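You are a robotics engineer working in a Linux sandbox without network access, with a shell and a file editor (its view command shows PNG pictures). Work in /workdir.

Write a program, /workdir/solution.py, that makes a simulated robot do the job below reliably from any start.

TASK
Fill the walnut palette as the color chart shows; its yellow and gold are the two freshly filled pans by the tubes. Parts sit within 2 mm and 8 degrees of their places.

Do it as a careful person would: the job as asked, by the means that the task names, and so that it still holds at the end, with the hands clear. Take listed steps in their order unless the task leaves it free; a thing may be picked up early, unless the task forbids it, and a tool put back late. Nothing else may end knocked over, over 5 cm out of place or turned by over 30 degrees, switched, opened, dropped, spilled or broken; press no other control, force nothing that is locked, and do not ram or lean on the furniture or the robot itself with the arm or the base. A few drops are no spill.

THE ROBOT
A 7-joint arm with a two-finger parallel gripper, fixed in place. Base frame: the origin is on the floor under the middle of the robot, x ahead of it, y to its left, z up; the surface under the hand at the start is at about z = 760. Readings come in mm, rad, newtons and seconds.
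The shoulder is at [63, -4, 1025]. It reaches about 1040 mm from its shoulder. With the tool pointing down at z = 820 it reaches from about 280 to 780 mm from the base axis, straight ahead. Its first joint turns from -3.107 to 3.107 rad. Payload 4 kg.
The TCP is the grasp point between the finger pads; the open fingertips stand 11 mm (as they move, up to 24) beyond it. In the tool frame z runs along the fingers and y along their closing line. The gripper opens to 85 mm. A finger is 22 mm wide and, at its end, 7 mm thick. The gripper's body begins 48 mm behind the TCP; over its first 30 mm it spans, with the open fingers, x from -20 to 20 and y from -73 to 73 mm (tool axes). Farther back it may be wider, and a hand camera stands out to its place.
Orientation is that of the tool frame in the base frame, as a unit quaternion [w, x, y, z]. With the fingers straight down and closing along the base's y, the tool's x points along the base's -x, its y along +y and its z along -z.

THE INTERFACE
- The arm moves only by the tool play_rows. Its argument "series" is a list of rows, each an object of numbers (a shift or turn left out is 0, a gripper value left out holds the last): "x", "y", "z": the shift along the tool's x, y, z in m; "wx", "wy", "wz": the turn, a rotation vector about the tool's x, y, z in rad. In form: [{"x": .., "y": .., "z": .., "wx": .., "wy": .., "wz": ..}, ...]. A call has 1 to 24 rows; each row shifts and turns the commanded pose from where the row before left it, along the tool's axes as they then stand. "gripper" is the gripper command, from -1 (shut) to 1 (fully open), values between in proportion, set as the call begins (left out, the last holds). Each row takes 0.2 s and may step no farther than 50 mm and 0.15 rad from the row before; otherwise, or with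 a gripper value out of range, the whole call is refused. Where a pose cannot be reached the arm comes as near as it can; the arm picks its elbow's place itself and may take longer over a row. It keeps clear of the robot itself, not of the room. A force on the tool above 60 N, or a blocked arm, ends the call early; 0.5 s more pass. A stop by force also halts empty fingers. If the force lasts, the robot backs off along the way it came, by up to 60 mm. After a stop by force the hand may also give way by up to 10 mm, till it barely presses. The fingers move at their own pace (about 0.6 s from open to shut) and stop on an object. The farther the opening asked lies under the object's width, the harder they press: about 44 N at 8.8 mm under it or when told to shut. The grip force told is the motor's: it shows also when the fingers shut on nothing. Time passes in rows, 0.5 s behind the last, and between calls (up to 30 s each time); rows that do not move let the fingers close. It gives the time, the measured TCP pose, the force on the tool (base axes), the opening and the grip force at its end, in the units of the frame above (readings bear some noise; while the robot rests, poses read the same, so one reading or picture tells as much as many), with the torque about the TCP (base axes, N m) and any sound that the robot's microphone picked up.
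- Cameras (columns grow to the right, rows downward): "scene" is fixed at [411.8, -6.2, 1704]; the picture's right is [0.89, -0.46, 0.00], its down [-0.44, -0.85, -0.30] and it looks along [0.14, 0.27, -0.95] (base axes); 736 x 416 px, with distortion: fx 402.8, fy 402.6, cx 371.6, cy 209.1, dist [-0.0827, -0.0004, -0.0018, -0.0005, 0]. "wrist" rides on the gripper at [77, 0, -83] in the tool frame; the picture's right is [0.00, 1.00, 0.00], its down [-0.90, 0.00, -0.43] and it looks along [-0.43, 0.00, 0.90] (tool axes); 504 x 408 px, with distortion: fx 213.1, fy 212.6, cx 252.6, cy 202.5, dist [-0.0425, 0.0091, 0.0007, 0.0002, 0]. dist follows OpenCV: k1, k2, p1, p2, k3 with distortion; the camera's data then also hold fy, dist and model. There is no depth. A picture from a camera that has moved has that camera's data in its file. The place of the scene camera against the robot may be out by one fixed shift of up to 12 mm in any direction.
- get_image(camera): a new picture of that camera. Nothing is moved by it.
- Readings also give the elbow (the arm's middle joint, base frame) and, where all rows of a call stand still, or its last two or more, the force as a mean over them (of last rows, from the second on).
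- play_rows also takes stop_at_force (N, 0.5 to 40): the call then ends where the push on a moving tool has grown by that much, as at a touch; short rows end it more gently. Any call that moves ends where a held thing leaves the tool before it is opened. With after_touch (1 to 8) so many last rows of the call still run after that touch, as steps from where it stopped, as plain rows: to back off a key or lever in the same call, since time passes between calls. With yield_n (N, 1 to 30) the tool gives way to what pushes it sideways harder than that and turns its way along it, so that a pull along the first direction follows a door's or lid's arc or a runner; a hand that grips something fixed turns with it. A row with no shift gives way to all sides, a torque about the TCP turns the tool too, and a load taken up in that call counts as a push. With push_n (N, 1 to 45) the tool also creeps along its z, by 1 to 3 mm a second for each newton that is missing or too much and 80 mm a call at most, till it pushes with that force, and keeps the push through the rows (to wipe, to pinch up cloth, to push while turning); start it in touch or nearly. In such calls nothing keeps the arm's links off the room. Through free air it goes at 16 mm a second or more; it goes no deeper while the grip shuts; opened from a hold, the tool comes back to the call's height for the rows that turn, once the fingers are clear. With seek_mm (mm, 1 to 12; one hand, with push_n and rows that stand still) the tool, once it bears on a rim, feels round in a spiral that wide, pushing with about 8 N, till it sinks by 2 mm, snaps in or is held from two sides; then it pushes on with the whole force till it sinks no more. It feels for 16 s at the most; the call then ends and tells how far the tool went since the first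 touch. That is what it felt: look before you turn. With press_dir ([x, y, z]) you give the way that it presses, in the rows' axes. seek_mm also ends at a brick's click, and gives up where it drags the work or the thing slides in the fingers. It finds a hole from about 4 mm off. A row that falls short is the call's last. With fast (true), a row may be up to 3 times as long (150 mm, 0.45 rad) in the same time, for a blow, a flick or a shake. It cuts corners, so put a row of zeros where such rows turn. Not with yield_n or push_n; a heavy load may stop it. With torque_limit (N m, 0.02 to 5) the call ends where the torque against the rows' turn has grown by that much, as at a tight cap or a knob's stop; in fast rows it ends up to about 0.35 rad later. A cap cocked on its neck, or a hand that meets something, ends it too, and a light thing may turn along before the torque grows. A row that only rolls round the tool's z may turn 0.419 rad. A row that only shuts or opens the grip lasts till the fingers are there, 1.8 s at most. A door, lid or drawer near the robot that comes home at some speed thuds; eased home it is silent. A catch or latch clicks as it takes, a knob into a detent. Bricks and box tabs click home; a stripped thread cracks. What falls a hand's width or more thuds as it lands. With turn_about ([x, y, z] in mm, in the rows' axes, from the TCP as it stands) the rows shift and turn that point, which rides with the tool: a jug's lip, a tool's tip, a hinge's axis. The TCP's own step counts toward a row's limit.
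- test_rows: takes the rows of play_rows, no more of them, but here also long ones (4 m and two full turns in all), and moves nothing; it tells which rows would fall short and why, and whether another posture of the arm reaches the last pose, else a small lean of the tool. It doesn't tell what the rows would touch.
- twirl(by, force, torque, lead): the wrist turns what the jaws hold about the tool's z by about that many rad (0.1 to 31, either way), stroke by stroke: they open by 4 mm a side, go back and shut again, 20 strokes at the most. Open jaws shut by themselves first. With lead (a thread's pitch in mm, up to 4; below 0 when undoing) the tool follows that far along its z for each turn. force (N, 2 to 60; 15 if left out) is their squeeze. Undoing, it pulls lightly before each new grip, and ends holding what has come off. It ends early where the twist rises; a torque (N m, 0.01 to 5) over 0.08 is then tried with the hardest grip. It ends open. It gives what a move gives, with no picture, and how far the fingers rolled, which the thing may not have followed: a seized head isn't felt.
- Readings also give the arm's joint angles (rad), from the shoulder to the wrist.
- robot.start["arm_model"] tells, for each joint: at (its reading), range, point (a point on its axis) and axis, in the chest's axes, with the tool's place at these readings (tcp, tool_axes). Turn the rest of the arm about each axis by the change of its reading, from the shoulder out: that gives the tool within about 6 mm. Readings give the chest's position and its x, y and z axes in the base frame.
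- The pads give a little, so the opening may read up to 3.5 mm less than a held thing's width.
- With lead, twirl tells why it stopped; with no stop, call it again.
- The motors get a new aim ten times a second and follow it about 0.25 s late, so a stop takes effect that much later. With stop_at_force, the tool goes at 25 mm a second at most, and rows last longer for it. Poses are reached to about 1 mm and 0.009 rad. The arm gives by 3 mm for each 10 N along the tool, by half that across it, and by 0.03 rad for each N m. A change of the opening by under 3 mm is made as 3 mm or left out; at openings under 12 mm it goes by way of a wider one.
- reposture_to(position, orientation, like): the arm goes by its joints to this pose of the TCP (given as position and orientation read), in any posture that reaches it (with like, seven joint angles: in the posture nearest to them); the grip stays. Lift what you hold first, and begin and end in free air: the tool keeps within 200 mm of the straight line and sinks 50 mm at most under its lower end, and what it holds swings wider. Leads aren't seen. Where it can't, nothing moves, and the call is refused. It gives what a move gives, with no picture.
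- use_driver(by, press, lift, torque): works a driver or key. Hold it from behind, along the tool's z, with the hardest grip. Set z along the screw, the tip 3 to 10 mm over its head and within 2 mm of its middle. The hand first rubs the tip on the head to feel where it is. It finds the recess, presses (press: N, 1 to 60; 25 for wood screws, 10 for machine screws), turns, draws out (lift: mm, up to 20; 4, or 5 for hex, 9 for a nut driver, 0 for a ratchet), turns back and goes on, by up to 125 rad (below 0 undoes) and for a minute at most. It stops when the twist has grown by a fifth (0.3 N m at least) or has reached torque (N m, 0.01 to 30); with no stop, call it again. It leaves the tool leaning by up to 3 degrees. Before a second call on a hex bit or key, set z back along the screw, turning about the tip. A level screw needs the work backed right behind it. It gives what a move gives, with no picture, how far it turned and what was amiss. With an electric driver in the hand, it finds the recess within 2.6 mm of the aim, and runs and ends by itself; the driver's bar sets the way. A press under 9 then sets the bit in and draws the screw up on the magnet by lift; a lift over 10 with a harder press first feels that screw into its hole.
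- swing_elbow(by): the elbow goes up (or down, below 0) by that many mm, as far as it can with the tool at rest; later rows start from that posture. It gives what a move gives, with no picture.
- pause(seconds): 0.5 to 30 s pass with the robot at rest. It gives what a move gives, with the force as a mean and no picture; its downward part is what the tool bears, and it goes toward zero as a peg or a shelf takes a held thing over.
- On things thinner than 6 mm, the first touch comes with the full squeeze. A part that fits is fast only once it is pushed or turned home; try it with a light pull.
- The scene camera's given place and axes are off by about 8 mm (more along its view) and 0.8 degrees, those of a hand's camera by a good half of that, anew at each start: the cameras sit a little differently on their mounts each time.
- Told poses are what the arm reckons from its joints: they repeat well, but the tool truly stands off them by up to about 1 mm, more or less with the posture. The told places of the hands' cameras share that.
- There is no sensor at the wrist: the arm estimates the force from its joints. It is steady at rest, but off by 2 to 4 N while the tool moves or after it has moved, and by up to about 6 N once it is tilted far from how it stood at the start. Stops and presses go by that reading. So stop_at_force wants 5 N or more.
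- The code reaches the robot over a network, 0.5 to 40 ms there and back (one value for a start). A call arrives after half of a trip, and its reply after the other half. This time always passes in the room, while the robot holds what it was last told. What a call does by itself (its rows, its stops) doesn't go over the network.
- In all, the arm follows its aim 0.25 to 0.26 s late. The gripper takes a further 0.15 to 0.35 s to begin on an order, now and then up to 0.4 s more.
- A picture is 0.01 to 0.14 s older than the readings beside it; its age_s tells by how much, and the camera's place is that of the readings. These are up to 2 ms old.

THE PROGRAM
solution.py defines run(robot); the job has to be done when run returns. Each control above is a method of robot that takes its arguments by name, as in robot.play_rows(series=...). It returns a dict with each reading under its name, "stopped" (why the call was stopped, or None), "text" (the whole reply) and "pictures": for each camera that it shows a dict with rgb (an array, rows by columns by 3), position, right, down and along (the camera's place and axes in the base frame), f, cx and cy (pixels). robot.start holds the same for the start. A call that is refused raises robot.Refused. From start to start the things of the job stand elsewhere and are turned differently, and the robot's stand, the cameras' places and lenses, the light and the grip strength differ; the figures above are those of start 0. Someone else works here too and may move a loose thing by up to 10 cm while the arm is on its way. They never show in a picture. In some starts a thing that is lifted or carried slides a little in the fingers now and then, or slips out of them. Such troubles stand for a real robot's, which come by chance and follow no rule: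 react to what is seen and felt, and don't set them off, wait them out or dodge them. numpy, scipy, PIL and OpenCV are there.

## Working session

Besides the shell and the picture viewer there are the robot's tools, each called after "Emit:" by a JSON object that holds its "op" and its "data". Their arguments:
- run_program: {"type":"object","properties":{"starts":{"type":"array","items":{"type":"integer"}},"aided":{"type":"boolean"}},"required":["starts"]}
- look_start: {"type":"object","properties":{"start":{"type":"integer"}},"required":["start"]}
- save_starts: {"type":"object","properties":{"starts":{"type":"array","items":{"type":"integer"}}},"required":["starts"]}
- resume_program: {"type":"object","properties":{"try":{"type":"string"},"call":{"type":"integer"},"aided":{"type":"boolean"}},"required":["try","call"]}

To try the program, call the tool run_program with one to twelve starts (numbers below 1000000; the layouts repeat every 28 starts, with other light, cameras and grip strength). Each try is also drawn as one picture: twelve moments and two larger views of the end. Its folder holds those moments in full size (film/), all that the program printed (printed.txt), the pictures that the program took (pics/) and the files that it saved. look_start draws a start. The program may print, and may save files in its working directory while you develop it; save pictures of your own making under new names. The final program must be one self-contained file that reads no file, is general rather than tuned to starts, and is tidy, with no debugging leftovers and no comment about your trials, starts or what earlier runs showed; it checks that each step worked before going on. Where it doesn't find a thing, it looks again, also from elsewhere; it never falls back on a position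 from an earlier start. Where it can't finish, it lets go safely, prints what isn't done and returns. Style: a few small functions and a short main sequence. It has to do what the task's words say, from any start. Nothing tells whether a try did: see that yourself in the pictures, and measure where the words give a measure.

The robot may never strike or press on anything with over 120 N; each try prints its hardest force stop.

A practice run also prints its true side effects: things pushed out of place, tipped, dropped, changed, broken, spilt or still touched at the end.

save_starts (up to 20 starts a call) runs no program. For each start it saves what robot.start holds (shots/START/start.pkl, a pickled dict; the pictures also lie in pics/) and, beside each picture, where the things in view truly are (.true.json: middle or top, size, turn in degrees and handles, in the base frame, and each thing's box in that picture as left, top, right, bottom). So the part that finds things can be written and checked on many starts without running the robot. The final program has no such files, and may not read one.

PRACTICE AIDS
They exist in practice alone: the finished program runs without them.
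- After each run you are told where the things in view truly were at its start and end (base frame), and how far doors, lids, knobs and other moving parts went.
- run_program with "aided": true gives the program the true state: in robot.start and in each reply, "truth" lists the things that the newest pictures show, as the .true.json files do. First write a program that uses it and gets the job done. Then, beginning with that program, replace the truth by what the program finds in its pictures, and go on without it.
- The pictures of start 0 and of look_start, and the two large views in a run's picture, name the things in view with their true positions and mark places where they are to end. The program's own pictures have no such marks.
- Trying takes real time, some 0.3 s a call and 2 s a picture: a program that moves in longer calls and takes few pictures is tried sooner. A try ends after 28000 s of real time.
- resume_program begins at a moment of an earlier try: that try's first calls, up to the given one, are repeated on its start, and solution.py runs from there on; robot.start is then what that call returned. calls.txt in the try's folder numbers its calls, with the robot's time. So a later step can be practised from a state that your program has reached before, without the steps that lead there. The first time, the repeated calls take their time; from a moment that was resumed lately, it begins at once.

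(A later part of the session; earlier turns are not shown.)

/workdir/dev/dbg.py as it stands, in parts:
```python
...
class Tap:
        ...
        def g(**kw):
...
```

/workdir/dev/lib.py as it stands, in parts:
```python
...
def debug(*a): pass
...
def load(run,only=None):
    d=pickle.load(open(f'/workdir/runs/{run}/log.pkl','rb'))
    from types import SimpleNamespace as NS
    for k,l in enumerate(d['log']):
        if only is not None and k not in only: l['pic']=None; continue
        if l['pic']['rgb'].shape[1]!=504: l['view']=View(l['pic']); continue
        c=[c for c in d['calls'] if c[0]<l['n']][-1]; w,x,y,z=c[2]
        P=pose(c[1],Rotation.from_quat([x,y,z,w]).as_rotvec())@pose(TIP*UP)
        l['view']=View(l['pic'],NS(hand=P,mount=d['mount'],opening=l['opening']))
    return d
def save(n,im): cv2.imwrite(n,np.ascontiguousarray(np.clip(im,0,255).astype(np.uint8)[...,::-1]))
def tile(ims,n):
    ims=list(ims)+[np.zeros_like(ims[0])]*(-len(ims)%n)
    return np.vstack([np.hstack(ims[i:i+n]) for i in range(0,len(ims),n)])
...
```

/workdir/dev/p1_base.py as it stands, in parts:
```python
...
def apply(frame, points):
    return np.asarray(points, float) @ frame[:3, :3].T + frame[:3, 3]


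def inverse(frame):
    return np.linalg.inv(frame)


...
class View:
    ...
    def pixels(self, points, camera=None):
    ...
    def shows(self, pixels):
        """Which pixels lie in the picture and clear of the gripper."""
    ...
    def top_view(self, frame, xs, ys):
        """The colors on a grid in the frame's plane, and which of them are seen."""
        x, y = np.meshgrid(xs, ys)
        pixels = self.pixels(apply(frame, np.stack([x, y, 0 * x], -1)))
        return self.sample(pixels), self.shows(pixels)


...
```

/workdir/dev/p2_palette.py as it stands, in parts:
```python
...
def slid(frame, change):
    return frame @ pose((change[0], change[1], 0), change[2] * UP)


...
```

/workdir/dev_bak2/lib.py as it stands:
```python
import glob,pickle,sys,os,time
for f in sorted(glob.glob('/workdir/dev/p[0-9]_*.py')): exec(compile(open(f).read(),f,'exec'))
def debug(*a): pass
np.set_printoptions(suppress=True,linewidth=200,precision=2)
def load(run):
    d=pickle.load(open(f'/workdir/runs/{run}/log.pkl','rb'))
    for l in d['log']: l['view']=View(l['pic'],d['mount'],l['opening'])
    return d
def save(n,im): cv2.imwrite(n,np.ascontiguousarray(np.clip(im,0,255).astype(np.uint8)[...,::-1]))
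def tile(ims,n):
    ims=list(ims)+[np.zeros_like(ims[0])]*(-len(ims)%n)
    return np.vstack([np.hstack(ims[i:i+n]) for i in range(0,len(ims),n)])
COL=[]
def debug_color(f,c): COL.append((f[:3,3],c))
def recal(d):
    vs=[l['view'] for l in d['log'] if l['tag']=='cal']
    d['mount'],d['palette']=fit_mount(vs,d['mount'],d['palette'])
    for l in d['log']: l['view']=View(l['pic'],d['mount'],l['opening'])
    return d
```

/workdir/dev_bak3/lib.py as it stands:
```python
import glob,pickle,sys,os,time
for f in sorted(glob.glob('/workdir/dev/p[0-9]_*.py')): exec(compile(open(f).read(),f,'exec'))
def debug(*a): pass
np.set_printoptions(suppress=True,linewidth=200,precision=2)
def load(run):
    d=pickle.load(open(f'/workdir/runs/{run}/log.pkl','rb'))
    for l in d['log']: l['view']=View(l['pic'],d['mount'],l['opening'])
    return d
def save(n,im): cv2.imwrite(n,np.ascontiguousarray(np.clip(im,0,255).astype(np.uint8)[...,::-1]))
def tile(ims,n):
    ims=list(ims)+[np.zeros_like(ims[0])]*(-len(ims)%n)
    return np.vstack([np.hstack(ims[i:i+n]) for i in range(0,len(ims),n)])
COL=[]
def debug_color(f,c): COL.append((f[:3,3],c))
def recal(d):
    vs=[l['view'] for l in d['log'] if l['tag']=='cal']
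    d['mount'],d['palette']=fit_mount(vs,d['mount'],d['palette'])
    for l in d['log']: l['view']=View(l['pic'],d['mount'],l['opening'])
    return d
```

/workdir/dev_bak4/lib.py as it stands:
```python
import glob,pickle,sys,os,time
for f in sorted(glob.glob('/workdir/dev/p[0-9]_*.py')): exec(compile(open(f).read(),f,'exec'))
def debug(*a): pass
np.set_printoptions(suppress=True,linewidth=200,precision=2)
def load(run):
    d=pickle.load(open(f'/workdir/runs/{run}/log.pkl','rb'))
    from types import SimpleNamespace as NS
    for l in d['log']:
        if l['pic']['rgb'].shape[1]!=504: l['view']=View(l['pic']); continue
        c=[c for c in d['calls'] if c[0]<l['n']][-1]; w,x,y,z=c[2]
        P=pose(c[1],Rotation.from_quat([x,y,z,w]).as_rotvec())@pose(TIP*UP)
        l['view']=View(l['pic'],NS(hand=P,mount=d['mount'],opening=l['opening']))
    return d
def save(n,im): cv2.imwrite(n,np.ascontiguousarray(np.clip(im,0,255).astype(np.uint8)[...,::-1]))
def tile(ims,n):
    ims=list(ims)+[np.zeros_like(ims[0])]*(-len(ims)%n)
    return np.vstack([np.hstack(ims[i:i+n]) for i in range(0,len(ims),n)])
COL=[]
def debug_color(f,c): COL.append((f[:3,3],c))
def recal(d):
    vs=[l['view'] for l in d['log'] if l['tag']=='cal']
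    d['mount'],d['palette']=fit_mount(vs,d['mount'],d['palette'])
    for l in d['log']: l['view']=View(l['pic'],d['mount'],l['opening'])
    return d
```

Emit:
{"op": "run_program", "data": {"starts": [7002,7006,7012,7014,7015,7018,7023,7027]}}

```text
start 7002: the program ran to its end; ended at 112 s after 62 calls; force stops 0; side effects: none; picture: runs/066_start7002/film.png
truly, at the start (base frame, mm): arylide yellow deep half pan middle [486.0, 370.0, 765.0], turned 159.0 degrees; quinacridone gold half pan middle [592.0, 324.0, 765.0], turned 57.0 degrees; scarlet half pan middle [686.0, 107.0, 768.0], turned -58.0 degrees; rose half pan middle [364.0, 284.0, 771.0], turned 145.0 degrees; violet half pan middle [733.0, 6.0, 771.0], turned 170.0 degrees; cobalt half pan middle [528.0, -42.0, 771.0], turned 145.0 degrees; olive half pan middle [366.0, 366.0, 771.0], turned 54.0 degrees; slate half pan middle [306.0, 182.0, 771.0], turned -172.0 degrees; lemon whole pan middle [692.0, -50.0, 771.0], turned 90.0 degrees; orange whole pan middle [398.0, 335.0, 771.0], turned 42.0 degrees; crimson whole pan middle [611.0, 31.0, 771.0], turned 48.0 degrees; prussian whole pan middle [310.0, 357.0, 770.0], turned 32.0 degrees; turquoise whole pan middle [564.0, -71.0, 771.0], turned 107.0 degrees; emerald whole pan middle [306.0, 243.0, 771.0], turned 51.0 degrees; chestnut whole pan middle [430.0, 303.0, 771.0], turned 36.0 degrees; black whole pan middle [643.0, 0.0, 771.0], turned 54.0 degrees
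truly, at the end (base frame, mm): arylide yellow deep half pan middle [486.0, 370.0, 765.0], turned 159.0 degrees; quinacridone gold half pan middle [328.0, 297.0, 771.0], turned 45.0 degrees; scarlet half pan middle [686.0, 108.0, 768.0], turned -58.0 degrees; rose half pan middle [364.0, 284.0, 771.0], turned 145.0 degrees; violet half pan middle [733.0, 6.0, 771.0], turned 170.0 degrees; cobalt half pan middle [528.0, -42.0, 771.0], turned 145.0 degrees; olive half pan middle [366.0, 366.0, 771.0], turned 54.0 degrees; slate half pan middle [306.0, 182.0, 771.0], turned -172.0 degrees; lemon whole pan middle [692.0, -50.0, 771.0], turned 90.0 degrees; orange whole pan middle [398.0, 335.0, 771.0], turned 42.0 degrees; crimson whole pan middle [611.0, 31.0, 771.0], turned 48.0 degrees; prussian whole pan middle [310.0, 357.0, 770.0], turned 32.0 degrees; turquoise whole pan middle [564.0, -71.0, 771.0], turned 107.0 degrees; emerald whole pan middle [306.0, 243.0, 771.0], turned 51.0 degrees; chestnut whole pan middle [430.0, 303.0, 771.0], turned 36.0 degrees; black whole pan middle [643.0, 0.0, 771.0], turned 54.0 degrees
4.7 [ 7.9  2.8 -4.7] 16.0 ['81deg 4mm', '3deg 1mm']
The palette is filled.

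start 7006: the program ran to its end; ended at 111 s after 62 calls; force stops 0; side effects: none; picture: runs/066_start7006/film.png
truly, at the start (base frame, mm): arylide yellow deep half pan middle [596.0, 66.0, 765.0], turned -36.0 degrees; quinacridone gold half pan middle [598.0, 10.0, 765.0], turned 12.0 degrees; scarlet half pan middle [462.0, -222.0, 771.0], turned -170.0 degrees; rose half pan middle [429.0, 164.0, 771.0], turned 80.0 degrees; violet half pan middle [468.0, -300.0, 771.0], turned -2.0 degrees; cobalt half pan middle [338.0, -210.0, 771.0], turned -2.0 degrees; olive half pan middle [483.0, 236.0, 769.0], turned 143.0 degrees; slate half pan middle [338.0, 110.0, 771.0], turned 2.0 degrees; lemon whole pan middle [379.0, -307.0, 771.0], turned -138.0 degrees; orange whole pan middle [511.0, 174.0, 769.0], turned 24.0 degrees; crimson whole pan middle [404.0, -210.0, 771.0], turned 3.0 degrees; prussian whole pan middle [436.0, 239.0, 769.0], turned 38.0 degrees; turquoise whole pan middle [345.0, -244.0, 771.0], turned 18.0 degrees; emerald whole pan middle [300.0, 159.0, 771.0], turned 96.0 degrees; chestnut whole pan middle [468.0, 110.0, 771.0], turned -9.0 degrees; black whole pan middle [404.0, -255.0, 771.0], turned 9.0 degrees
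truly, at the end (base frame, mm): arylide yellow deep half pan middle [596.0, 66.0, 765.0], turned -36.0 degrees; quinacridone gold half pan middle [390.0, 171.0, 771.0], turned 0.0 degrees; scarlet half pan middle [462.0, -222.0, 771.0], turned -170.0 degrees; rose half pan middle [429.0, 164.0, 771.0], turned 80.0 degrees; violet half pan middle [468.0, -300.0, 771.0], turned -2.0 degrees; cobalt half pan middle [338.0, -210.0, 771.0], turned -2.0 degrees; olive half pan middle [483.0, 236.0, 769.0], turned 144.0 degrees; slate half pan middle [338.0, 110.0, 771.0], turned 2.0 degrees; lemon whole pan middle [379.0, -307.0, 771.0], turned -138.0 degrees; orange whole pan middle [511.0, 174.0, 769.0], turned 24.0 degrees; crimson whole pan middle [404.0, -210.0, 771.0], turned 3.0 degrees; prussian whole pan middle [436.0, 239.0, 769.0], turned 38.0 degrees; turquoise whole pan middle [345.0, -244.0, 771.0], turned 18.0 degrees; emerald whole pan middle [300.0, 159.0, 771.0], turned 96.0 degrees; chestnut whole pan middle [468.0, 110.0, 771.0], turned -9.0 degrees; black whole pan middle [404.0, -255.0, 771.0], turned 9.0 degrees
4.7 [ 7.1  1.4 -3.8] 15.9 ['30deg 2mm', '0deg 0mm']
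The palette is filled.

start 7012: the program ran to its end; ended at 112 s after 62 calls; force stops 0; side effects: none; picture: runs/066_start7012/film.png
truly, at the start (base frame, mm): arylide yellow deep half pan middle [564.0, 417.0, 765.0], turned -128.0 degrees; quinacridone gold half pan middle [628.0, 430.0, 765.0], turned 57.0 degrees; scarlet half pan middle [692.0, 182.0, 771.0], turned 46.0 degrees; rose half pan middle [388.0, 395.0, 771.0], turned 42.0 degrees; violet half pan middle [755.0, 119.0, 771.0], turned 43.0 degrees; cobalt half pan middle [584.0, 35.0, 770.0], turned -174.0 degrees; olive half pan middle [402.0, 496.0, 771.0], turned 3.0 degrees; slate half pan middle [349.0, 303.0, 771.0], turned -21.0 degrees; lemon whole pan middle [736.0, 64.0, 771.0], turned -74.0 degrees; orange whole pan middle [433.0, 441.0, 771.0], turned 42.0 degrees; crimson whole pan middle [646.0, 137.0, 771.0], turned 48.0 degrees; prussian whole pan middle [322.0, 429.0, 771.0], turned -6.0 degrees; turquoise whole pan middle [631.0, 59.0, 771.0], turned 37.0 degrees; emerald whole pan middle [342.0, 349.0, 771.0], turned 51.0 degrees; chestnut whole pan middle [465.0, 409.0, 771.0], turned 36.0 degrees; black whole pan middle [678.0, 105.0, 771.0], turned 54.0 degrees
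truly, at the end (base frame, mm): arylide yellow deep half pan middle [564.0, 417.0, 765.0], turned -128.0 degrees; quinacridone gold half pan middle [410.0, 348.0, 771.0], turned 44.0 degrees; scarlet half pan middle [692.0, 182.0, 771.0], turned 46.0 degrees; rose half pan middle [388.0, 395.0, 771.0], turned 42.0 degrees; violet half pan middle [755.0, 119.0, 771.0], turned 43.0 degrees; cobalt half pan middle [584.0, 35.0, 770.0], turned -174.0 degrees; olive half pan middle [402.0, 496.0, 771.0], turned 3.0 degrees; slate half pan middle [349.0, 303.0, 771.0], turned -21.0 degrees; lemon whole pan middle [736.0, 64.0, 771.0], turned -75.0 degrees; orange whole pan middle [433.0, 441.0, 771.0], turned 42.0 degrees; crimson whole pan middle [646.0, 137.0, 771.0], turned 48.0 degrees; prussian whole pan middle [322.0, 429.0, 771.0], turned -6.0 degrees; turquoise whole pan middle [631.0, 59.0, 771.0], turned 37.0 degrees; emerald whole pan middle [342.0, 349.0, 771.0], turned 51.0 degrees; chestnut whole pan middle [465.0, 409.0, 771.0], turned 36.0 degrees; black whole pan middle [678.0, 105.0, 771.0], turned 54.0 degrees
4.7 [ 7.6  2.  -3.8] 16.5 ['18deg 2mm', '0deg 1mm']
The palette is filled.

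start 7014: the program ran to its end; ended at 113 s after 62 calls; force stops 0; side effects: none; picture: runs/066_start7014/film.png
truly, at the start (base frame, mm): arylide yellow deep half pan middle [415.0, 596.0, 765.0], turned 27.0 degrees; quinacridone gold half pan middle [522.0, 536.0, 765.0], turned 57.0 degrees; scarlet half pan middle [585.0, 288.0, 771.0], turned 46.0 degrees; rose half pan middle [282.0, 501.0, 771.0], turned 42.0 degrees; violet half pan middle [669.0, 260.0, 768.0], turned 141.0 degrees; cobalt half pan middle [494.0, 197.0, 771.0], turned 43.0 degrees; olive half pan middle [296.0, 578.0, 771.0], turned 54.0 degrees; slate half pan middle [254.0, 422.0, 771.0], turned -42.0 degrees; lemon whole pan middle [628.0, 190.0, 771.0], turned -16.0 degrees; orange whole pan middle [372.0, 564.0, 769.0], turned -93.0 degrees; crimson whole pan middle [540.0, 243.0, 771.0], turned 48.0 degrees; prussian whole pan middle [198.0, 536.0, 769.0], turned -151.0 degrees; turquoise whole pan middle [486.0, 141.0, 771.0], turned -84.0 degrees; emerald whole pan middle [206.0, 461.0, 771.0], turned -4.0 degrees; chestnut whole pan middle [382.0, 516.0, 771.0], turned -130.0 degrees; black whole pan middle [572.0, 211.0, 771.0], turned 54.0 degrees
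truly, at the end (base frame, mm): arylide yellow deep half pan middle [415.0, 596.0, 765.0], turned 27.0 degrees; quinacridone gold half pan middle [332.0, 520.0, 771.0], turned 45.0 degrees; scarlet half pan middle [585.0, 289.0, 771.0], turned 46.0 degrees; rose half pan middle [282.0, 501.0, 771.0], turned 42.0 degrees; violet half pan middle [669.0, 261.0, 768.0], turned 142.0 degrees; cobalt half pan middle [494.0, 197.0, 771.0], turned 43.0 degrees; olive half pan middle [296.0, 578.0, 771.0], turned 54.0 degrees; slate half pan middle [254.0, 422.0, 771.0], turned -42.0 degrees; lemon whole pan middle [628.0, 190.0, 771.0], turned -16.0 degrees; orange whole pan middle [372.0, 564.0, 769.0], turned -93.0 degrees; crimson whole pan middle [540.0, 243.0, 771.0], turned 48.0 degrees; prussian whole pan middle [198.0, 535.0, 768.0], turned -149.0 degrees; turquoise whole pan middle [486.0, 141.0, 771.0], turned -84.0 degrees; emerald whole pan middle [206.0, 461.0, 771.0], turned -4.0 degrees; chestnut whole pan middle [382.0, 516.0, 771.0], turned -130.0 degrees; black whole pan middle [572.0, 211.0, 771.0], turned 54.0 degrees
4.7 [ 7.4  2.8 -4.2] 16.5 ['-3deg 2mm', '3deg 2mm']
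The palette is filled.

start 7015: the program ran to its end; ended at 112 s after 62 calls; force stops 0; side effects: none; picture: runs/066_start7015/film.png
truly, at the start (base frame, mm): arylide yellow deep half pan middle [564.0, -39.0, 765.0], turned -144.0 degrees; quinacridone gold half pan middle [598.0, -90.0, 765.0], turned 12.0 degrees; scarlet half pan middle [468.0, -310.0, 771.0], turned 1.0 degrees; rose half pan middle [404.0, 55.0, 771.0], turned -3.0 degrees; violet half pan middle [455.0, -434.0, 769.0], turned -85.0 degrees; cobalt half pan middle [349.0, -275.0, 771.0], turned -170.0 degrees; olive half pan middle [497.0, 118.0, 771.0], turned -108.0 degrees; slate half pan middle [338.0, 10.0, 771.0], turned 2.0 degrees; lemon whole pan middle [368.0, -437.0, 769.0], turned 22.0 degrees; orange whole pan middle [468.0, 55.0, 771.0], turned -3.0 degrees; crimson whole pan middle [384.0, -316.0, 771.0], turned -23.0 degrees; prussian whole pan middle [406.0, 125.0, 771.0], turned 66.0 degrees; turquoise whole pan middle [302.0, -398.0, 771.0], turned -56.0 degrees; emerald whole pan middle [308.0, 74.0, 771.0], turned -4.0 degrees; chestnut whole pan middle [506.0, 11.0, 770.0], turned 161.0 degrees; black whole pan middle [404.0, -355.0, 771.0], turned 9.0 degrees
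truly, at the end (base frame, mm): arylide yellow deep half pan middle [564.0, -39.0, 765.0], turned -144.0 degrees; quinacridone gold half pan middle [455.0, 13.0, 771.0], turned 1.0 degrees; scarlet half pan middle [468.0, -310.0, 771.0], turned 1.0 degrees; rose half pan middle [404.0, 55.0, 771.0], turned -3.0 degrees; violet half pan middle [455.0, -434.0, 769.0], turned -85.0 degrees; cobalt half pan middle [349.0, -275.0, 771.0], turned -170.0 degrees; olive half pan middle [497.0, 118.0, 771.0], turned -108.0 degrees; slate half pan middle [338.0, 10.0, 771.0], turned 2.0 degrees; lemon whole pan middle [368.0, -437.0, 769.0], turned 22.0 degrees; orange whole pan middle [468.0, 55.0, 771.0], turned -3.0 degrees; crimson whole pan middle [384.0, -316.0, 771.0], turned -23.0 degrees; prussian whole pan middle [406.0, 125.0, 771.0], turned 66.0 degrees; turquoise whole pan middle [302.0, -398.0, 771.0], turned -56.0 degrees; emerald whole pan middle [308.0, 74.0, 771.0], turned -4.0 degrees; chestnut whole pan middle [506.0, 11.0, 770.0], turned 161.0 degrees; black whole pan middle [404.0, -355.0, 771.0], turned 9.0 degrees
4.7 [ 7.4  2.5 -4.4] 16.3 ['-27deg 3mm', '0deg 1mm']
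The palette is filled.

start 7018: the program ran to its end; ended at 114 s after 62 calls; force stops 0; side effects: none; picture: runs/066_start7018/film.png
truly, at the start (base frame, mm): arylide yellow deep half pan middle [552.0, -59.0, 765.0], turned 128.0 degrees; quinacridone gold half pan middle [598.0, -140.0, 765.0], turned 12.0 degrees; scarlet half pan middle [495.0, -369.0, 771.0], turned 128.0 degrees; rose half pan middle [384.0, -5.0, 771.0], turned -50.0 degrees; violet half pan middle [470.0, -465.0, 771.0], turned 98.0 degrees; cobalt half pan middle [281.0, -378.0, 768.0], turned -70.0 degrees; olive half pan middle [495.0, 53.0, 771.0], turned -80.0 degrees; slate half pan middle [285.0, -28.0, 769.0], turned -179.0 degrees; lemon whole pan middle [376.0, -447.0, 771.0], turned -108.0 degrees; orange whole pan middle [468.0, 5.0, 771.0], turned -3.0 degrees; crimson whole pan middle [419.0, -364.0, 771.0], turned -101.0 degrees; prussian whole pan middle [442.0, 90.0, 769.0], turned -31.0 degrees; turquoise whole pan middle [338.0, -405.0, 771.0], turned -8.0 degrees; emerald whole pan middle [338.0, 5.0, 771.0], turned 6.0 degrees; chestnut whole pan middle [468.0, -40.0, 771.0], turned -9.0 degrees; black whole pan middle [404.0, -405.0, 771.0], turned 9.0 degrees
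truly, at the end (base frame, mm): arylide yellow deep half pan middle [552.0, -59.0, 765.0], turned 128.0 degrees; quinacridone gold half pan middle [427.0, 24.0, 771.0], turned 1.0 degrees; scarlet half pan middle [495.0, -369.0, 771.0], turned 128.0 degrees; rose half pan middle [384.0, -5.0, 771.0], turned -50.0 degrees; violet half pan middle [470.0, -465.0, 771.0], turned 98.0 degrees; cobalt half pan middle [281.0, -378.0, 768.0], turned -70.0 degrees; olive half pan middle [495.0, 53.0, 771.0], turned -80.0 degrees; slate half pan middle [285.0, -28.0, 769.0], turned -180.0 degrees; lemon whole pan middle [376.0, -447.0, 771.0], turned -108.0 degrees; orange whole pan middle [468.0, 5.0, 771.0], turned -3.0 degrees; crimson whole pan middle [419.0, -364.0, 771.0], turned -101.0 degrees; prussian whole pan middle [442.0, 90.0, 769.0], turned -31.0 degrees; turquoise whole pan middle [338.0, -405.0, 771.0], turned -8.0 degrees; emerald whole pan middle [338.0, 5.0, 771.0], turned 6.0 degrees; chestnut whole pan middle [468.0, -40.0, 771.0], turned -9.0 degrees; black whole pan middle [404.0, -405.0, 771.0], turned 9.0 degrees
4.7 [ 7.1  2.6 -4.7] 16.3 ['-39deg 9mm', '0deg 1mm']
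The palette is filled.

start 7023: the program ran to its end; ended at 116 s after 63 calls; force stops 0; side effects: none; picture: runs/066_start7023/film.png
truly, at the start (base frame, mm): arylide yellow deep half pan middle [518.0, 342.0, 765.0], turned -8.0 degrees; quinacridone gold half pan middle [522.0, 394.0, 765.0], turned 57.0 degrees; scarlet half pan middle [609.0, 161.0, 771.0], turned 0.0 degrees; rose half pan middle [282.0, 360.0, 771.0], turned 42.0 degrees; violet half pan middle [649.0, 83.0, 771.0], turned 43.0 degrees; cobalt half pan middle [471.0, 78.0, 771.0], turned -123.0 degrees; olive half pan middle [316.0, 468.0, 770.0], turned -72.0 degrees; slate half pan middle [233.0, 234.0, 768.0], turned -76.0 degrees; lemon whole pan middle [614.0, 21.0, 771.0], turned 81.0 degrees; orange whole pan middle [310.0, 402.0, 771.0], turned 151.0 degrees; crimson whole pan middle [540.0, 102.0, 771.0], turned 48.0 degrees; prussian whole pan middle [250.0, 392.0, 771.0], turned 38.0 degrees; turquoise whole pan middle [541.0, 19.0, 771.0], turned -94.0 degrees; emerald whole pan middle [194.0, 308.0, 771.0], turned -58.0 degrees; chestnut whole pan middle [359.0, 373.0, 771.0], turned 36.0 degrees; black whole pan middle [572.0, 70.0, 771.0], turned 54.0 degrees
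truly, at the end (base frame, mm): arylide yellow deep half pan middle [518.0, 342.0, 765.0], turned -8.0 degrees; quinacridone gold half pan middle [576.0, 144.0, 771.0], turned 46.0 degrees; scarlet half pan middle [609.0, 161.0, 771.0], turned 0.0 degrees; rose half pan middle [282.0, 360.0, 771.0], turned 42.0 degrees; violet half pan middle [649.0, 83.0, 771.0], turned 43.0 degrees; cobalt half pan middle [471.0, 78.0, 771.0], turned -123.0 degrees; olive half pan middle [316.0, 468.0, 770.0], turned -72.0 degrees; slate half pan middle [233.0, 234.0, 768.0], turned -76.0 degrees; lemon whole pan middle [614.0, 21.0, 771.0], turned 81.0 degrees; orange whole pan middle [310.0, 402.0, 771.0], turned 151.0 degrees; crimson whole pan middle [540.0, 102.0, 771.0], turned 48.0 degrees; prussian whole pan middle [250.0, 392.0, 771.0], turned 38.0 degrees; turquoise whole pan middle [541.0, 19.0, 771.0], turned -94.0 degrees; emerald whole pan middle [194.0, 308.0, 771.0], turned -58.0 degrees; chestnut whole pan middle [359.0, 373.0, 771.0], turned 36.0 degrees; black whole pan middle [572.0, 70.0, 771.0], turned 54.0 degrees
4.7 [ 6.5  2.2 -3.3] 16.4 ['0deg 1mm', '0deg 1mm']
The palette is filled.

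start 7027: the program ran to its end; ended at 113 s after 61 calls; force stops 0; side effects: none; picture: runs/066_start7027/film.png
truly, at the start (base frame, mm): arylide yellow deep half pan middle [451.0, 391.0, 765.0], turned -137.0 degrees; quinacridone gold half pan middle [451.0, 465.0, 765.0], turned 57.0 degrees; scarlet half pan middle [515.0, 218.0, 771.0], turned 46.0 degrees; rose half pan middle [241.0, 453.0, 771.0], turned -95.0 degrees; violet half pan middle [578.0, 154.0, 771.0], turned 43.0 degrees; cobalt half pan middle [429.0, 148.0, 771.0], turned -11.0 degrees; olive half pan middle [225.0, 508.0, 771.0], turned 54.0 degrees; slate half pan middle [147.0, 321.0, 768.0], turned -68.0 degrees; lemon whole pan middle [554.0, 117.0, 771.0], turned -111.0 degrees; orange whole pan middle [274.0, 511.0, 769.0], turned 138.0 degrees; crimson whole pan middle [470.0, 173.0, 771.0], turned 48.0 degrees; prussian whole pan middle [196.0, 487.0, 771.0], turned 123.0 degrees; turquoise whole pan middle [429.0, 58.0, 771.0], turned 79.0 degrees; emerald whole pan middle [176.0, 405.0, 771.0], turned 56.0 degrees; chestnut whole pan middle [301.0, 450.0, 771.0], turned -142.0 degrees; black whole pan middle [501.0, 141.0, 771.0], turned 54.0 degrees
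truly, at the end (base frame, mm): arylide yellow deep half pan middle [451.0, 391.0, 765.0], turned -137.0 degrees; quinacridone gold half pan middle [208.0, 444.0, 771.0], turned 44.0 degrees; scarlet half pan middle [515.0, 218.0, 771.0], turned 46.0 degrees; rose half pan middle [241.0, 453.0, 771.0], turned -95.0 degrees; violet half pan middle [578.0, 154.0, 771.0], turned 43.0 degrees; cobalt half pan middle [429.0, 148.0, 771.0], turned -11.0 degrees; olive half pan middle [225.0, 508.0, 771.0], turned 54.0 degrees; slate half pan middle [147.0, 321.0, 768.0], turned -68.0 degrees; lemon whole pan middle [554.0, 117.0, 771.0], turned -111.0 degrees; orange whole pan middle [274.0, 511.0, 769.0], turned 138.0 degrees; crimson whole pan middle [470.0, 173.0, 771.0], turned 48.0 degrees; prussian whole pan middle [196.0, 487.0, 771.0], turned 123.0 degrees; turquoise whole pan middle [429.0, 58.0, 771.0], turned 79.0 degrees; emerald whole pan middle [176.0, 405.0, 771.0], turned 56.0 degrees; chestnut whole pan middle [301.0, 450.0, 771.0], turned -142.0 degrees; black whole pan middle [501.0, 141.0, 771.0], turned 54.0 degrees
4.7 [ 6.7  3.1 -3.7] 16.4 ['0deg 0mm', '0deg 0mm']
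The palette is filled.
```

```bash
cd /workdir; python3 - <<'E'
import glob,cv2,numpy as np
ims=[]
for r in ('064','065','066'):
    row=[]
    for f in sorted(glob.glob(f'/workdir/runs/{r}_start*')):
        im=cv2.imread(f+'/pair.png')
        im=np.zeros((150,180,3),np.uint8) if im is None else im[190+35:375,60:240].copy()
        im=np.clip(255*(im/255)**0.7,0,255).astype(np.uint8)
        cv2.putText(im,f.split('/')[3].replace('start',''),(3,14),0,0.45,(0,255,255),1); row.append(im)
    ims.append(np.hstack(row))
cv2.imwrite('/tmp/a.png',np.vstack(ims))
E
cat runs/065_start7015/debug.txt | tail -4; ls runs/065_start7015/film
```

```text
joints allow a turn about the tool's z of: [4.189, -3.316]
chest position: [-0.0, 0.0, 1024.7]
chest axes: [[1.0, 0.0, 0.0], [0.0, 1.0, 0.0], [0.0, 0.0, 1.0]]
heard: thud
00_0s.png
01_7s.png
02_19s.png
03_28s.png
04_33s.png
05_39s.png
06_54s.png
07_61s.png
08_68s.png
09_75s.png
10_85s.png
11_90s.png[ WARN:0@0.060] global loadsave.cpp:275 findDecoder imread_('/workdir/runs/065_start7015/pair.png'): can't open/read file: check file path/integrity
```

View /tmp/a.png

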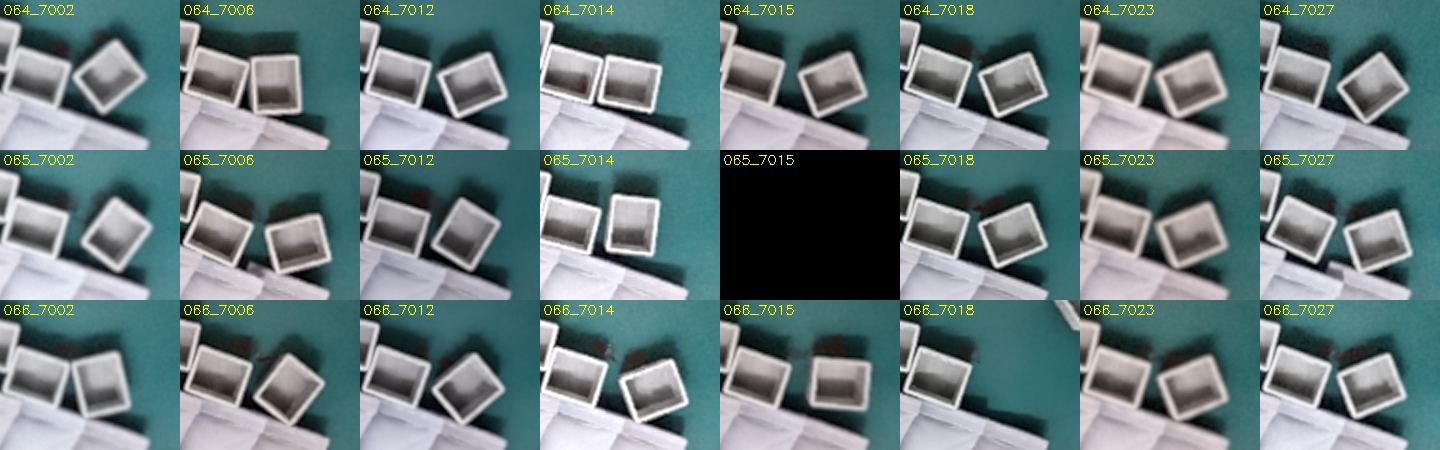

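```bash
cd /workdir; cat > /tmp/r8.py <<'E'
exec(open('/workdir/dev/lib.py').read())
import re
K=pickle.load(open('/tmp/wet.pkl','rb')); ims=[]
for run,nm,vd,pal,frame in K:
    if nm!='gold' or run[:3] not in ('022','024','030','036','040','045','051'): continue
    L=open(f'/workdir/runs/{run}/debug.txt').read().splitlines()
    i=[i for i,l in enumerate(L) if ' grip gold ' in l][0]
    if 'grip gold 4.7 [-7' not in L[i]: continue
    p=int(re.search(r' p(\d+)',L[i])[1])
    G=frame if (inverse(frame)@pal)[1,3]>0 else slid(frame,(0,0,np.pi))
    d=pickle.load(open(f'/workdir/runs/{run}/log.pkl','rb')); n=len(d['log']); d=load(run,only=range(p+1,n))
    def q(l):
        v=l['view']; pts=apply(G,[(-25,-30,0),(25,-30,0),(0,5,0)])
        return np.linalg.norm(v.camera[:2,3]-G[:2,3])+0.3*v.camera[2,3] if v.hand is not None and v.shows(v.pixels(pts)).all() else 1e9
    l=min(d['log'][p+1:],key=q); g=np.arange(-30,34,0.3)
    im=l['view'].top_view(G,g,-g[:170]-20)[0].copy(); im=255*(np.clip(im,0,255)/255)**0.7
    cv2.putText(im,run+(' A' if 'aside' in ''.join(L[i:i+4]) else ''),(3,14),0,0.45,(255,255,0),1); ims.append(im)
save('/tmp/a.png',tile(ims,6))
E
python3 /tmp/r8.py; grep -l "grip gold 4.7" runs/0[012]*/debug.txt
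```

```text
runs/011_start6/debug.txt
runs/017_start30/debug.txt
runs/017_start34/debug.txt
runs/019_start25/debug.txt
runs/019_start30/debug.txt
runs/019_start34/debug.txt
runs/019_start35/debug.txt
runs/019_start36/debug.txt
runs/019_start38/debug.txt
runs/019_start63/debug.txt
runs/022_start30/debug.txt
runs/022_start34/debug.txt
runs/024_start40/debug.txt
runs/024_start42/debug.txt
runs/024_start46/debug.txt
```

View /tmp/a.png

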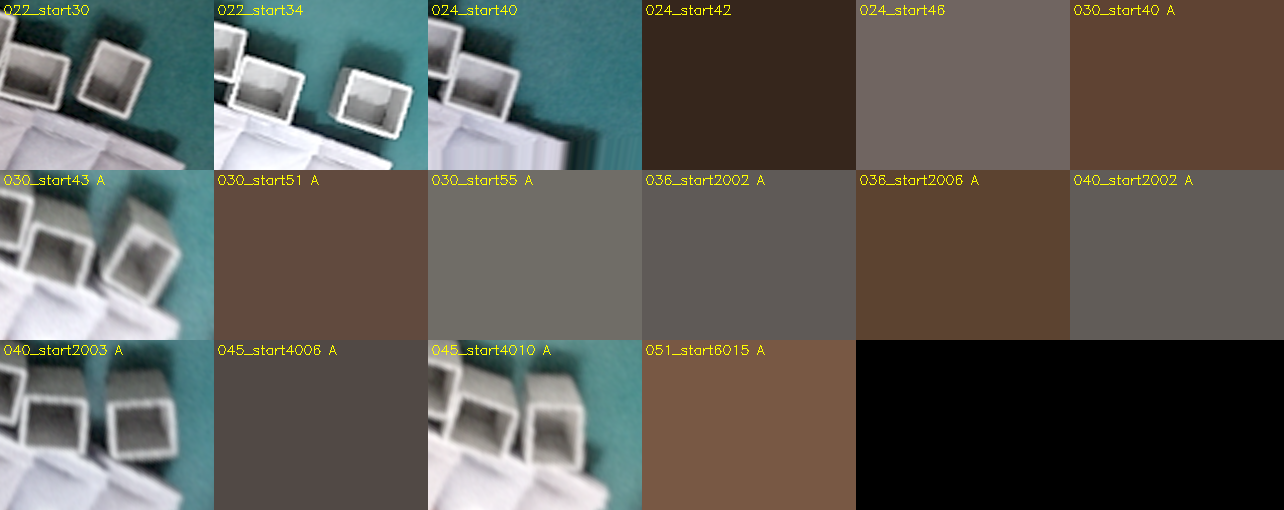

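```bash
cd /workdir; cp /tmp/p4_nudge.py dev/p4_job.py; cp final_v2.py solution.py; cat dev/p3_parts.py; sed -n 1,8p dev/p2_palette.py; grep -n "^def " dev/p2_palette.py
```

```text
# ---------------------------------------------------------------- seeing the parts

# shade(rgb) is the image in which the outline shows, sharp to so many pixels. spread
# is how far a first guess may be off, grip the fingertips' place in the part and
# seat the part's place in the palette.
Part = namedtuple("Part", "size outline shade sharp spread grip seat")
Sighting = namedtuple("Sighting", "name frame doubt")
MOST_DOUBT = 5.0


def seat(centre, size):
    return pose((*centre, size[2] - RECESS_DEPTH))


def handle_outline():
    """The sides of the brush's handle, its butt and its step to the ferrule."""
    butt, radius = -BRUSH[0] / 2, BRUSH[1] / 2
    sides = rectangle((-15, 0), (100, BRUSH[1]), 8, -radius)
    ends = Outline(np.array([(butt, 0, -radius), (HANDLE_END, 0, 0)] * 4),
                   np.array([(-1.0, 0, 0), (1.0, 0, 0)] * 4))
    return joined([subset(sides, sides.normals[:, 1] != 0), ends])


def darkness(rgb):
    return -whiteness(rgb)


# A wet pan is held high, so that it is let go just over its pocket's floor.
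PARTS = {name: Part(size, rectangle((0, 0), np.subtract(size, RIM), 2.5), whiteness, 0.8,
                    (2, 2, 5, 0.4, 0.4, 0.15), (0, 0, -4.3 if name in WET else -6.0),
                    seat(centre, size))
         for name, (centre, size) in POCKETS.items()}
PARTS["brush"] = Part(BRUSH, handle_outline(), lambda rgb: np.minimum(rgb[..., 0] - rgb[..., 1], 0),
                      1.4, (4, 2, 5, 0.001, 0.05, 0.05), (-12, 0, -7.5), seat(GROOVE_CENTRE, BRUSH))
PARTS["dish"] = Part(DISH, circle((0, 0), DISH[0] / 2, 40), darkness, 1.0,
                     (2, 2, 5, 0.3, 0.3, 0.001), (0, 0, -11.0), seat(WELL_CENTRE, DISH))
JOB = tuple(PARTS)

# A fallen pan shows as a white box. It lies with its paint toward its x, or down.
Fallen = namedtuple("Fallen", "pan posture")
PARTS.update({Fallen(pan, posture): Part(box, rectangle((0, 0), box, 2.5), darkness, 1.4,
                                         (2, 2, 5, 0.3, 0.3, 0.15), (0, 0, -depth), None)
              for pan in (HALF, WHOLE)
              for posture, box, depth in (("side", (pan[2], pan[1], pan[0]), 7),
                                          ("end", (pan[2], pan[0], pan[1]), 7),
                                          ("face", pan, 4.2))})
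FALLEN = tuple(name for name in PARTS if name not in JOB)


def silhouette(part, eye):
    """The outline of a solid's top, but of its foot where that stands out as the eye sees it."""
    top, normals = part.outline
    foot = top - part.size[2] * UP - DISH_TAPER * (part.size == DISH) * normals
    projected = eye + (foot - eye) * eye[2] / (eye[2] + part.size[2])
    stands_out = ((projected - top) * normals).sum(axis=1, keepdims=True) > 0
    return Outline(np.where(stands_out, foot, top), normals)


def fit_part(views, name, guess, spread, reaches):
    """The part's frame near the guess, and by how much its edges are missed (1 is just a hit).

    While the reach is wide, a pan's paint and a solid's silhouette tell its top from its walls.
    """
    part = PARTS[name]
    shades = {view: part.shade(view.rgb) for view in views}

    def place(change, view):
        return view.camera, guess @ pose(change[:3], change[3:])

    def match(view, camera, frame, reach):
        outlines = [(part.outline, name in POCKETS)]
        if reach >= 2 and name in POCKETS:
            outlines.append((rectangle((0, 0), np.subtract(part.size, 2 * RIM + 0.4), 2.5), False))
        elif reach >= 2 and name != "brush":
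            outlines = [(silhouette(part, apply(inverse(frame), camera[:3, 3])), False)]
        return joined([find_edges(view, camera, frame, outline, shades[view], reach, ridge)
                       for outline, ridge in outlines])

    change, misses = fit_outline(views, place, match, spread, reaches)
    return place(change, views[0])[1], misses / part.sharp


def misfit(misses):
    """From 0, where all edges are hit exactly, to 1, where none is hit."""
    return np.minimum(misses, 1).mean() if len(misses) else 1.0


def measure(views, name, guesses):
    """The part's frame that fits the views best, and the share of its edges that agree."""
    part = PARTS[name]
    fits = [fit_part(views, name, guess, part.spread, (5, 4, 2.5, 2)) for guess in guesses]
    frame, rough = min(fits, key=lambda fit: misfit(fit[1]))
    frame, misses = fit_part(views, name, frame, part.spread, (1.5, 1.5 * part.sharp))
    debug("measure", name, frame[:3, 3].round(1), np.degrees(tilt(frame)).round(1), round(min(agreement(misses, 1), agreement(rough, 1)), 2), len(guesses))
    return frame, min(agreement(rough, 1), agreement(misses, 1))


def level_guesses(name, guess):
    """The brush may have rolled, and a half pan may be guessed a quarter turn off."""
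    if name == "brush":
        return [slid(guess, (0, aside, 0)) for aside in (0, -8, 8)]
    return [guess] + [slid(guess, (0, 0, np.pi / 2))] * (PARTS[name].size == HALF)


def slanting_guesses(name, guess):
    """Frames of a part that may lie higher or lower than guessed, and lean on something."""
    half = PARTS[name].size[2] / 2 * UP
    leans = [0 * UP, *0.6 * circle((0, 0), 1, 4).normals]
    return [guess @ pose(rise * UP - half, turn * UP) @ pose(turn=lean) @ pose(half)
            for rise in (-2.5, 6) for lean in leans
            for turn in (0, np.pi / 4 if name == "dish" else np.pi / 2)]


def white_masks(view):
    """What is white, from bright to dim and then against its surroundings, at double size."""
    white = cv2.resize(whiteness(view.rgb), None, fx=2, fy=2, interpolation=cv2.INTER_CUBIC)
    white = cv2.GaussianBlur(white, (0, 0), 0.8)
    for level in np.geomspace(230, 25, 36):
        yield np.uint8(white > level)
    for blur in (12, 5):
        around = cv2.GaussianBlur(white, (0, 0), blur)
        for factor in (1.3, 1.15, 1.05):
            yield np.uint8(white > factor * around + 2)


def white_shapes(view, ground):
    """Outlines of white at the height of a pan's rim: is it a hole, its frame, size and fill."""
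    for mask in white_masks(view):
        contours, tree = cv2.findContours(mask, cv2.RETR_CCOMP, cv2.CHAIN_APPROX_SIMPLE)
        for k, contour in enumerate(contours):
            pixels = contour[:, 0] / 2 - 0.25
            if 150 < cv2.contourArea(contour) < 40000 and view.shows(pixels).all():
                z = ground(view, pixels.mean(axis=0)) + HALF[2]
                border = np.float32(view.on_plane(pixels, z)[:, :2])
                centre, size, angle = cv2.minAreaRect(border)
                frame = pose((*centre, z), np.radians(angle + 90 * (size[0] > size[1])) * UP)
                fill = cv2.contourArea(border) / np.prod(size)
                yield tree[0, k, 3] >= 0, frame, np.sort(size), fill


def rim_and_paint(view, frame, size):
    """Colors on lines across a patch's border, its rim's color, and its own against that."""
    border = rectangle((0, 0), size, 2)
    across = border.points[:, None] + border.normals[:, None] * np.arange(-1, 3.6, 0.5)[:, None]
    colors = view.sample(view.pixels(apply(frame, across)))
    rim = np.median(colors[np.arange(len(colors)), whiteness(colors)[:, :6].argmax(axis=1)], axis=0)
    inside = view.top_view(frame, *np.outer(size - 4, np.linspace(-0.5, 0.5, 9)))[0]
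    return colors, rim, inside / np.maximum(rim, 1)


def paint_doubts(view, frame, size):
    """For each paint, how unlike it this patch is in color; none if it has no white rim."""
    colors, rim, paint = rim_and_paint(view, frame, size)
    white = whiteness(colors)
    if (rim.min() < 0.65 * rim.max()
            or np.median(white[:, -1] / (white[:, :6].max(axis=1) + 1)) > 0.75):
        return {}
    color = np.median(paint[whiteness(paint) <= np.median(whiteness(paint))], axis=0)
    uneven = np.median(abs(paint - color).mean(axis=2))
    doubts = {}
    for name, wanted in PAINTS.items():
        gap = color - wanted
        doubts[name] = np.linalg.norm(np.r_[(gap - gap.mean()) / (0.012 + 0.06 * np.ptp(wanted)),
                                            gap.mean() / 0.09, uneven / 0.07])
    return doubts


def pan_doubts(paints, size):
    """For each paint, how unlike a level pan of it a patch is in color and size."""
    def gap(name):
        return size + RIM - (POCKETS[name].size if name in POCKETS else HALF)[:2]

    return {name: np.linalg.norm(np.r_[doubt, gap(name) / (2.5, 1.8)])
            for name, doubt in paints.items()}


def solids(view, frame, size, fill):
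    """The dish and the fallen pans that a white patch, found at a rim's height, may be."""
    for name in ("dish",) if fill < np.pi / 4 + 0.06 else FALLEN:
        *face, height = PARTS[name].size
        top = view.on_plane(view.pixels(frame[:3, 3]), frame[2, 3] - HALF[2] + height)[0]
        seen = size * (view.camera[2, 3] - top[2]) / (view.camera[2, 3] - frame[2, 3])
        gap = abs(seen - face)
        foreshortened = gap.min() < 1.5 and (seen - face).max() < 1.5 and (seen / face).min() > 0.7
        if name == "dish" and gap.max() < 7:
            yield Sighting(name, pose(top), gap.sum() / 3)
        elif name != "dish" and (gap.max() < 2.5 or foreshortened):
            _, rim, inside = rim_and_paint(view, frame, size - 2)
            if rim.min() > 0.65 * rim.max() and np.median(whiteness(inside)) > 0.85:
                yield Sighting(name, pose(top, turn_of(frame)), MOST_DOUBT + gap.sum())


def paint_sightings(patches):
    """The paints that the patches may be. A grey one beside an empty pan may be empty, too.

    A patch that is no level pan may be a slanting one, which is a doubtful sighting.
    """
    empties = [frame for frame, _, doubts in patches if min(doubts, key=doubts.get) == "empty"]
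    for frame, paints, doubts in patches:
        gap = min([apart(frame, empty) for empty in empties], default=np.inf)
        for name, doubt in doubts.items():
            wary = 2 * (name == "slate" and gap < 45)
            if gap > 0 and doubt < min(MOST_DOUBT - wary, min(doubts.values()) + 0.7):
                yield Sighting(name, frame, doubt + wary)
            elif min(doubts.values()) > 3 > paints[name] and not wary:
                yield Sighting(name, frame, MOST_DOUBT + paints[name])


def spot_parts(view, ground):
    """Sightings of the pans and the dish; ground(view, pixel) is the height they stand on."""
    sightings, patches = [], []
    for hole, frame, size, fill in white_shapes(view, ground):
        if hole and 7 < size[0] < 23 and 11 < size[1] < 36 and fill > 0.64:
            if all(apart(frame, patch[0]) > 5 for patch in patches):
                paints = paint_doubts(view, frame, size)
                patches += [(frame, paints, pan_doubts(paints, size))] if paints else []
        elif not hole and fill > np.pi / 4 - 0.06:
            sightings += solids(view, frame, size, fill)
    return sightings + list(paint_sightings(patches))


def paint_toward_x(views, name, fallen, frame):
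    """The frame of a fallen pan, turned by what the best view shows of one of its broad faces."""
    view = max(views, key=lambda view: abs(apply(inverse(frame), view.camera[:3, 3])[0]))
    if apply(inverse(frame), view.camera[:3, 3])[0] < 0:
        frame = slid(frame, (0, 0, np.pi))
    if fallen.posture == "face":
        return frame
    thickness, length, height = PARTS[fallen].size
    face = frame @ pose((thickness / 2, 0, -height / 2), (0, np.pi / 2, 0))
    color = np.median(rim_and_paint(view, face, np.array([height, length]) - RIM)[2], axis=(0, 1))
    painted = np.linalg.norm(color - PAINTS[name]) < np.linalg.norm(color - 1)
    debug("face", color.round(2), painted)
    return frame if painted else slid(frame, (0, 0, np.pi))


def spot_brush(view, middle):
    """Sightings of the brush, by its narrow teal handle, plain ferrule and brown bristles."""
    def maps(rgb, seen):
        narrow = cv2.morphologyEx(tealness(rgb), cv2.MORPH_TOPHAT, np.ones((9, 9)))
        return narrow * seen, brownness(rgb) * seen, ~seen

    def weights(points):
        x, side = points[..., 0], abs(points[..., 1])
        handle, ferrule = (x > -80) & (x < HANDLE_END), (x > HANDLE_END) & (x < FERRULE_END)
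        bristles = (x > FERRULE_END) & (x < 76)
        core, flank = side < 3, (side > 7) & (side < 11)
        plain = mean_over(ferrule & core)
        return (mean_over(handle & core) - 0.6 * mean_over(handle & flank) - 0.5 * plain,
                0.5 * (mean_over(bristles & core) - 0.6 * mean_over(bristles & flank) - plain)
                - 0.3 * mean_over(handle & flank),
                -mean_over((ferrule | bristles) & core))

    score, frame = best_placing(view, middle, 2.0, 160, maps, weights)
    frame, misses = fit_part([view], "brush", shifted(frame, BRUSH[2] / 2 * UP),
                             (4, 3, 1e-3, 1e-3, 1e-3, 0.05), (5, 3, 2))
    debug("brush", score, frame[:3, 3].round(), np.degrees(heading(frame)), misfit(misses))
    return [Sighting("brush", frame, 2 - score + misfit(misses))] if score > 0.6 else []


# ---------------------------------------------------------------- fitting outlines

Outline = namedtuple("Outline", "points normals")
Edges = namedtuple("Edges", "points pixels across")
PROFILE_STEP = 0.15


def rectangle(centre, size, spacing, z=0.0):
8:def rectangle(centre, size, spacing, z=0.0):
22:def circle(centre, radius, count, z=0.0):
28:def joined(parts):
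32:def subset(part, keep):
36:def find_edges(view, camera, frame, outline, image, reach, ridge=False):
53:def fit_outline(views, place, match, spread, reaches):
76:def agreement(misses, limit=0.8):
81:def slid(frame, change):
85:def beyond(points, size):
90:def best_placing(view, middle, cell, cells, maps, weights):
110:def mean_over(region):
114:def brownness(rgb, least=0.08):
119:def tealness(rgb):
124:def whiteness(rgb):
139:def palette_matcher(filled):
162:def fit_palette(view, guess, filled, spread, reaches):
172:def spot_palette(view, z):
185:def row_yaw(palette):
191:def overviews(arm, z, near):
203:def find_palette(arm, z, filled, near=None):
221:def fit_mount(views, mount, palette):
235:def calibrate(arm, palette):
```

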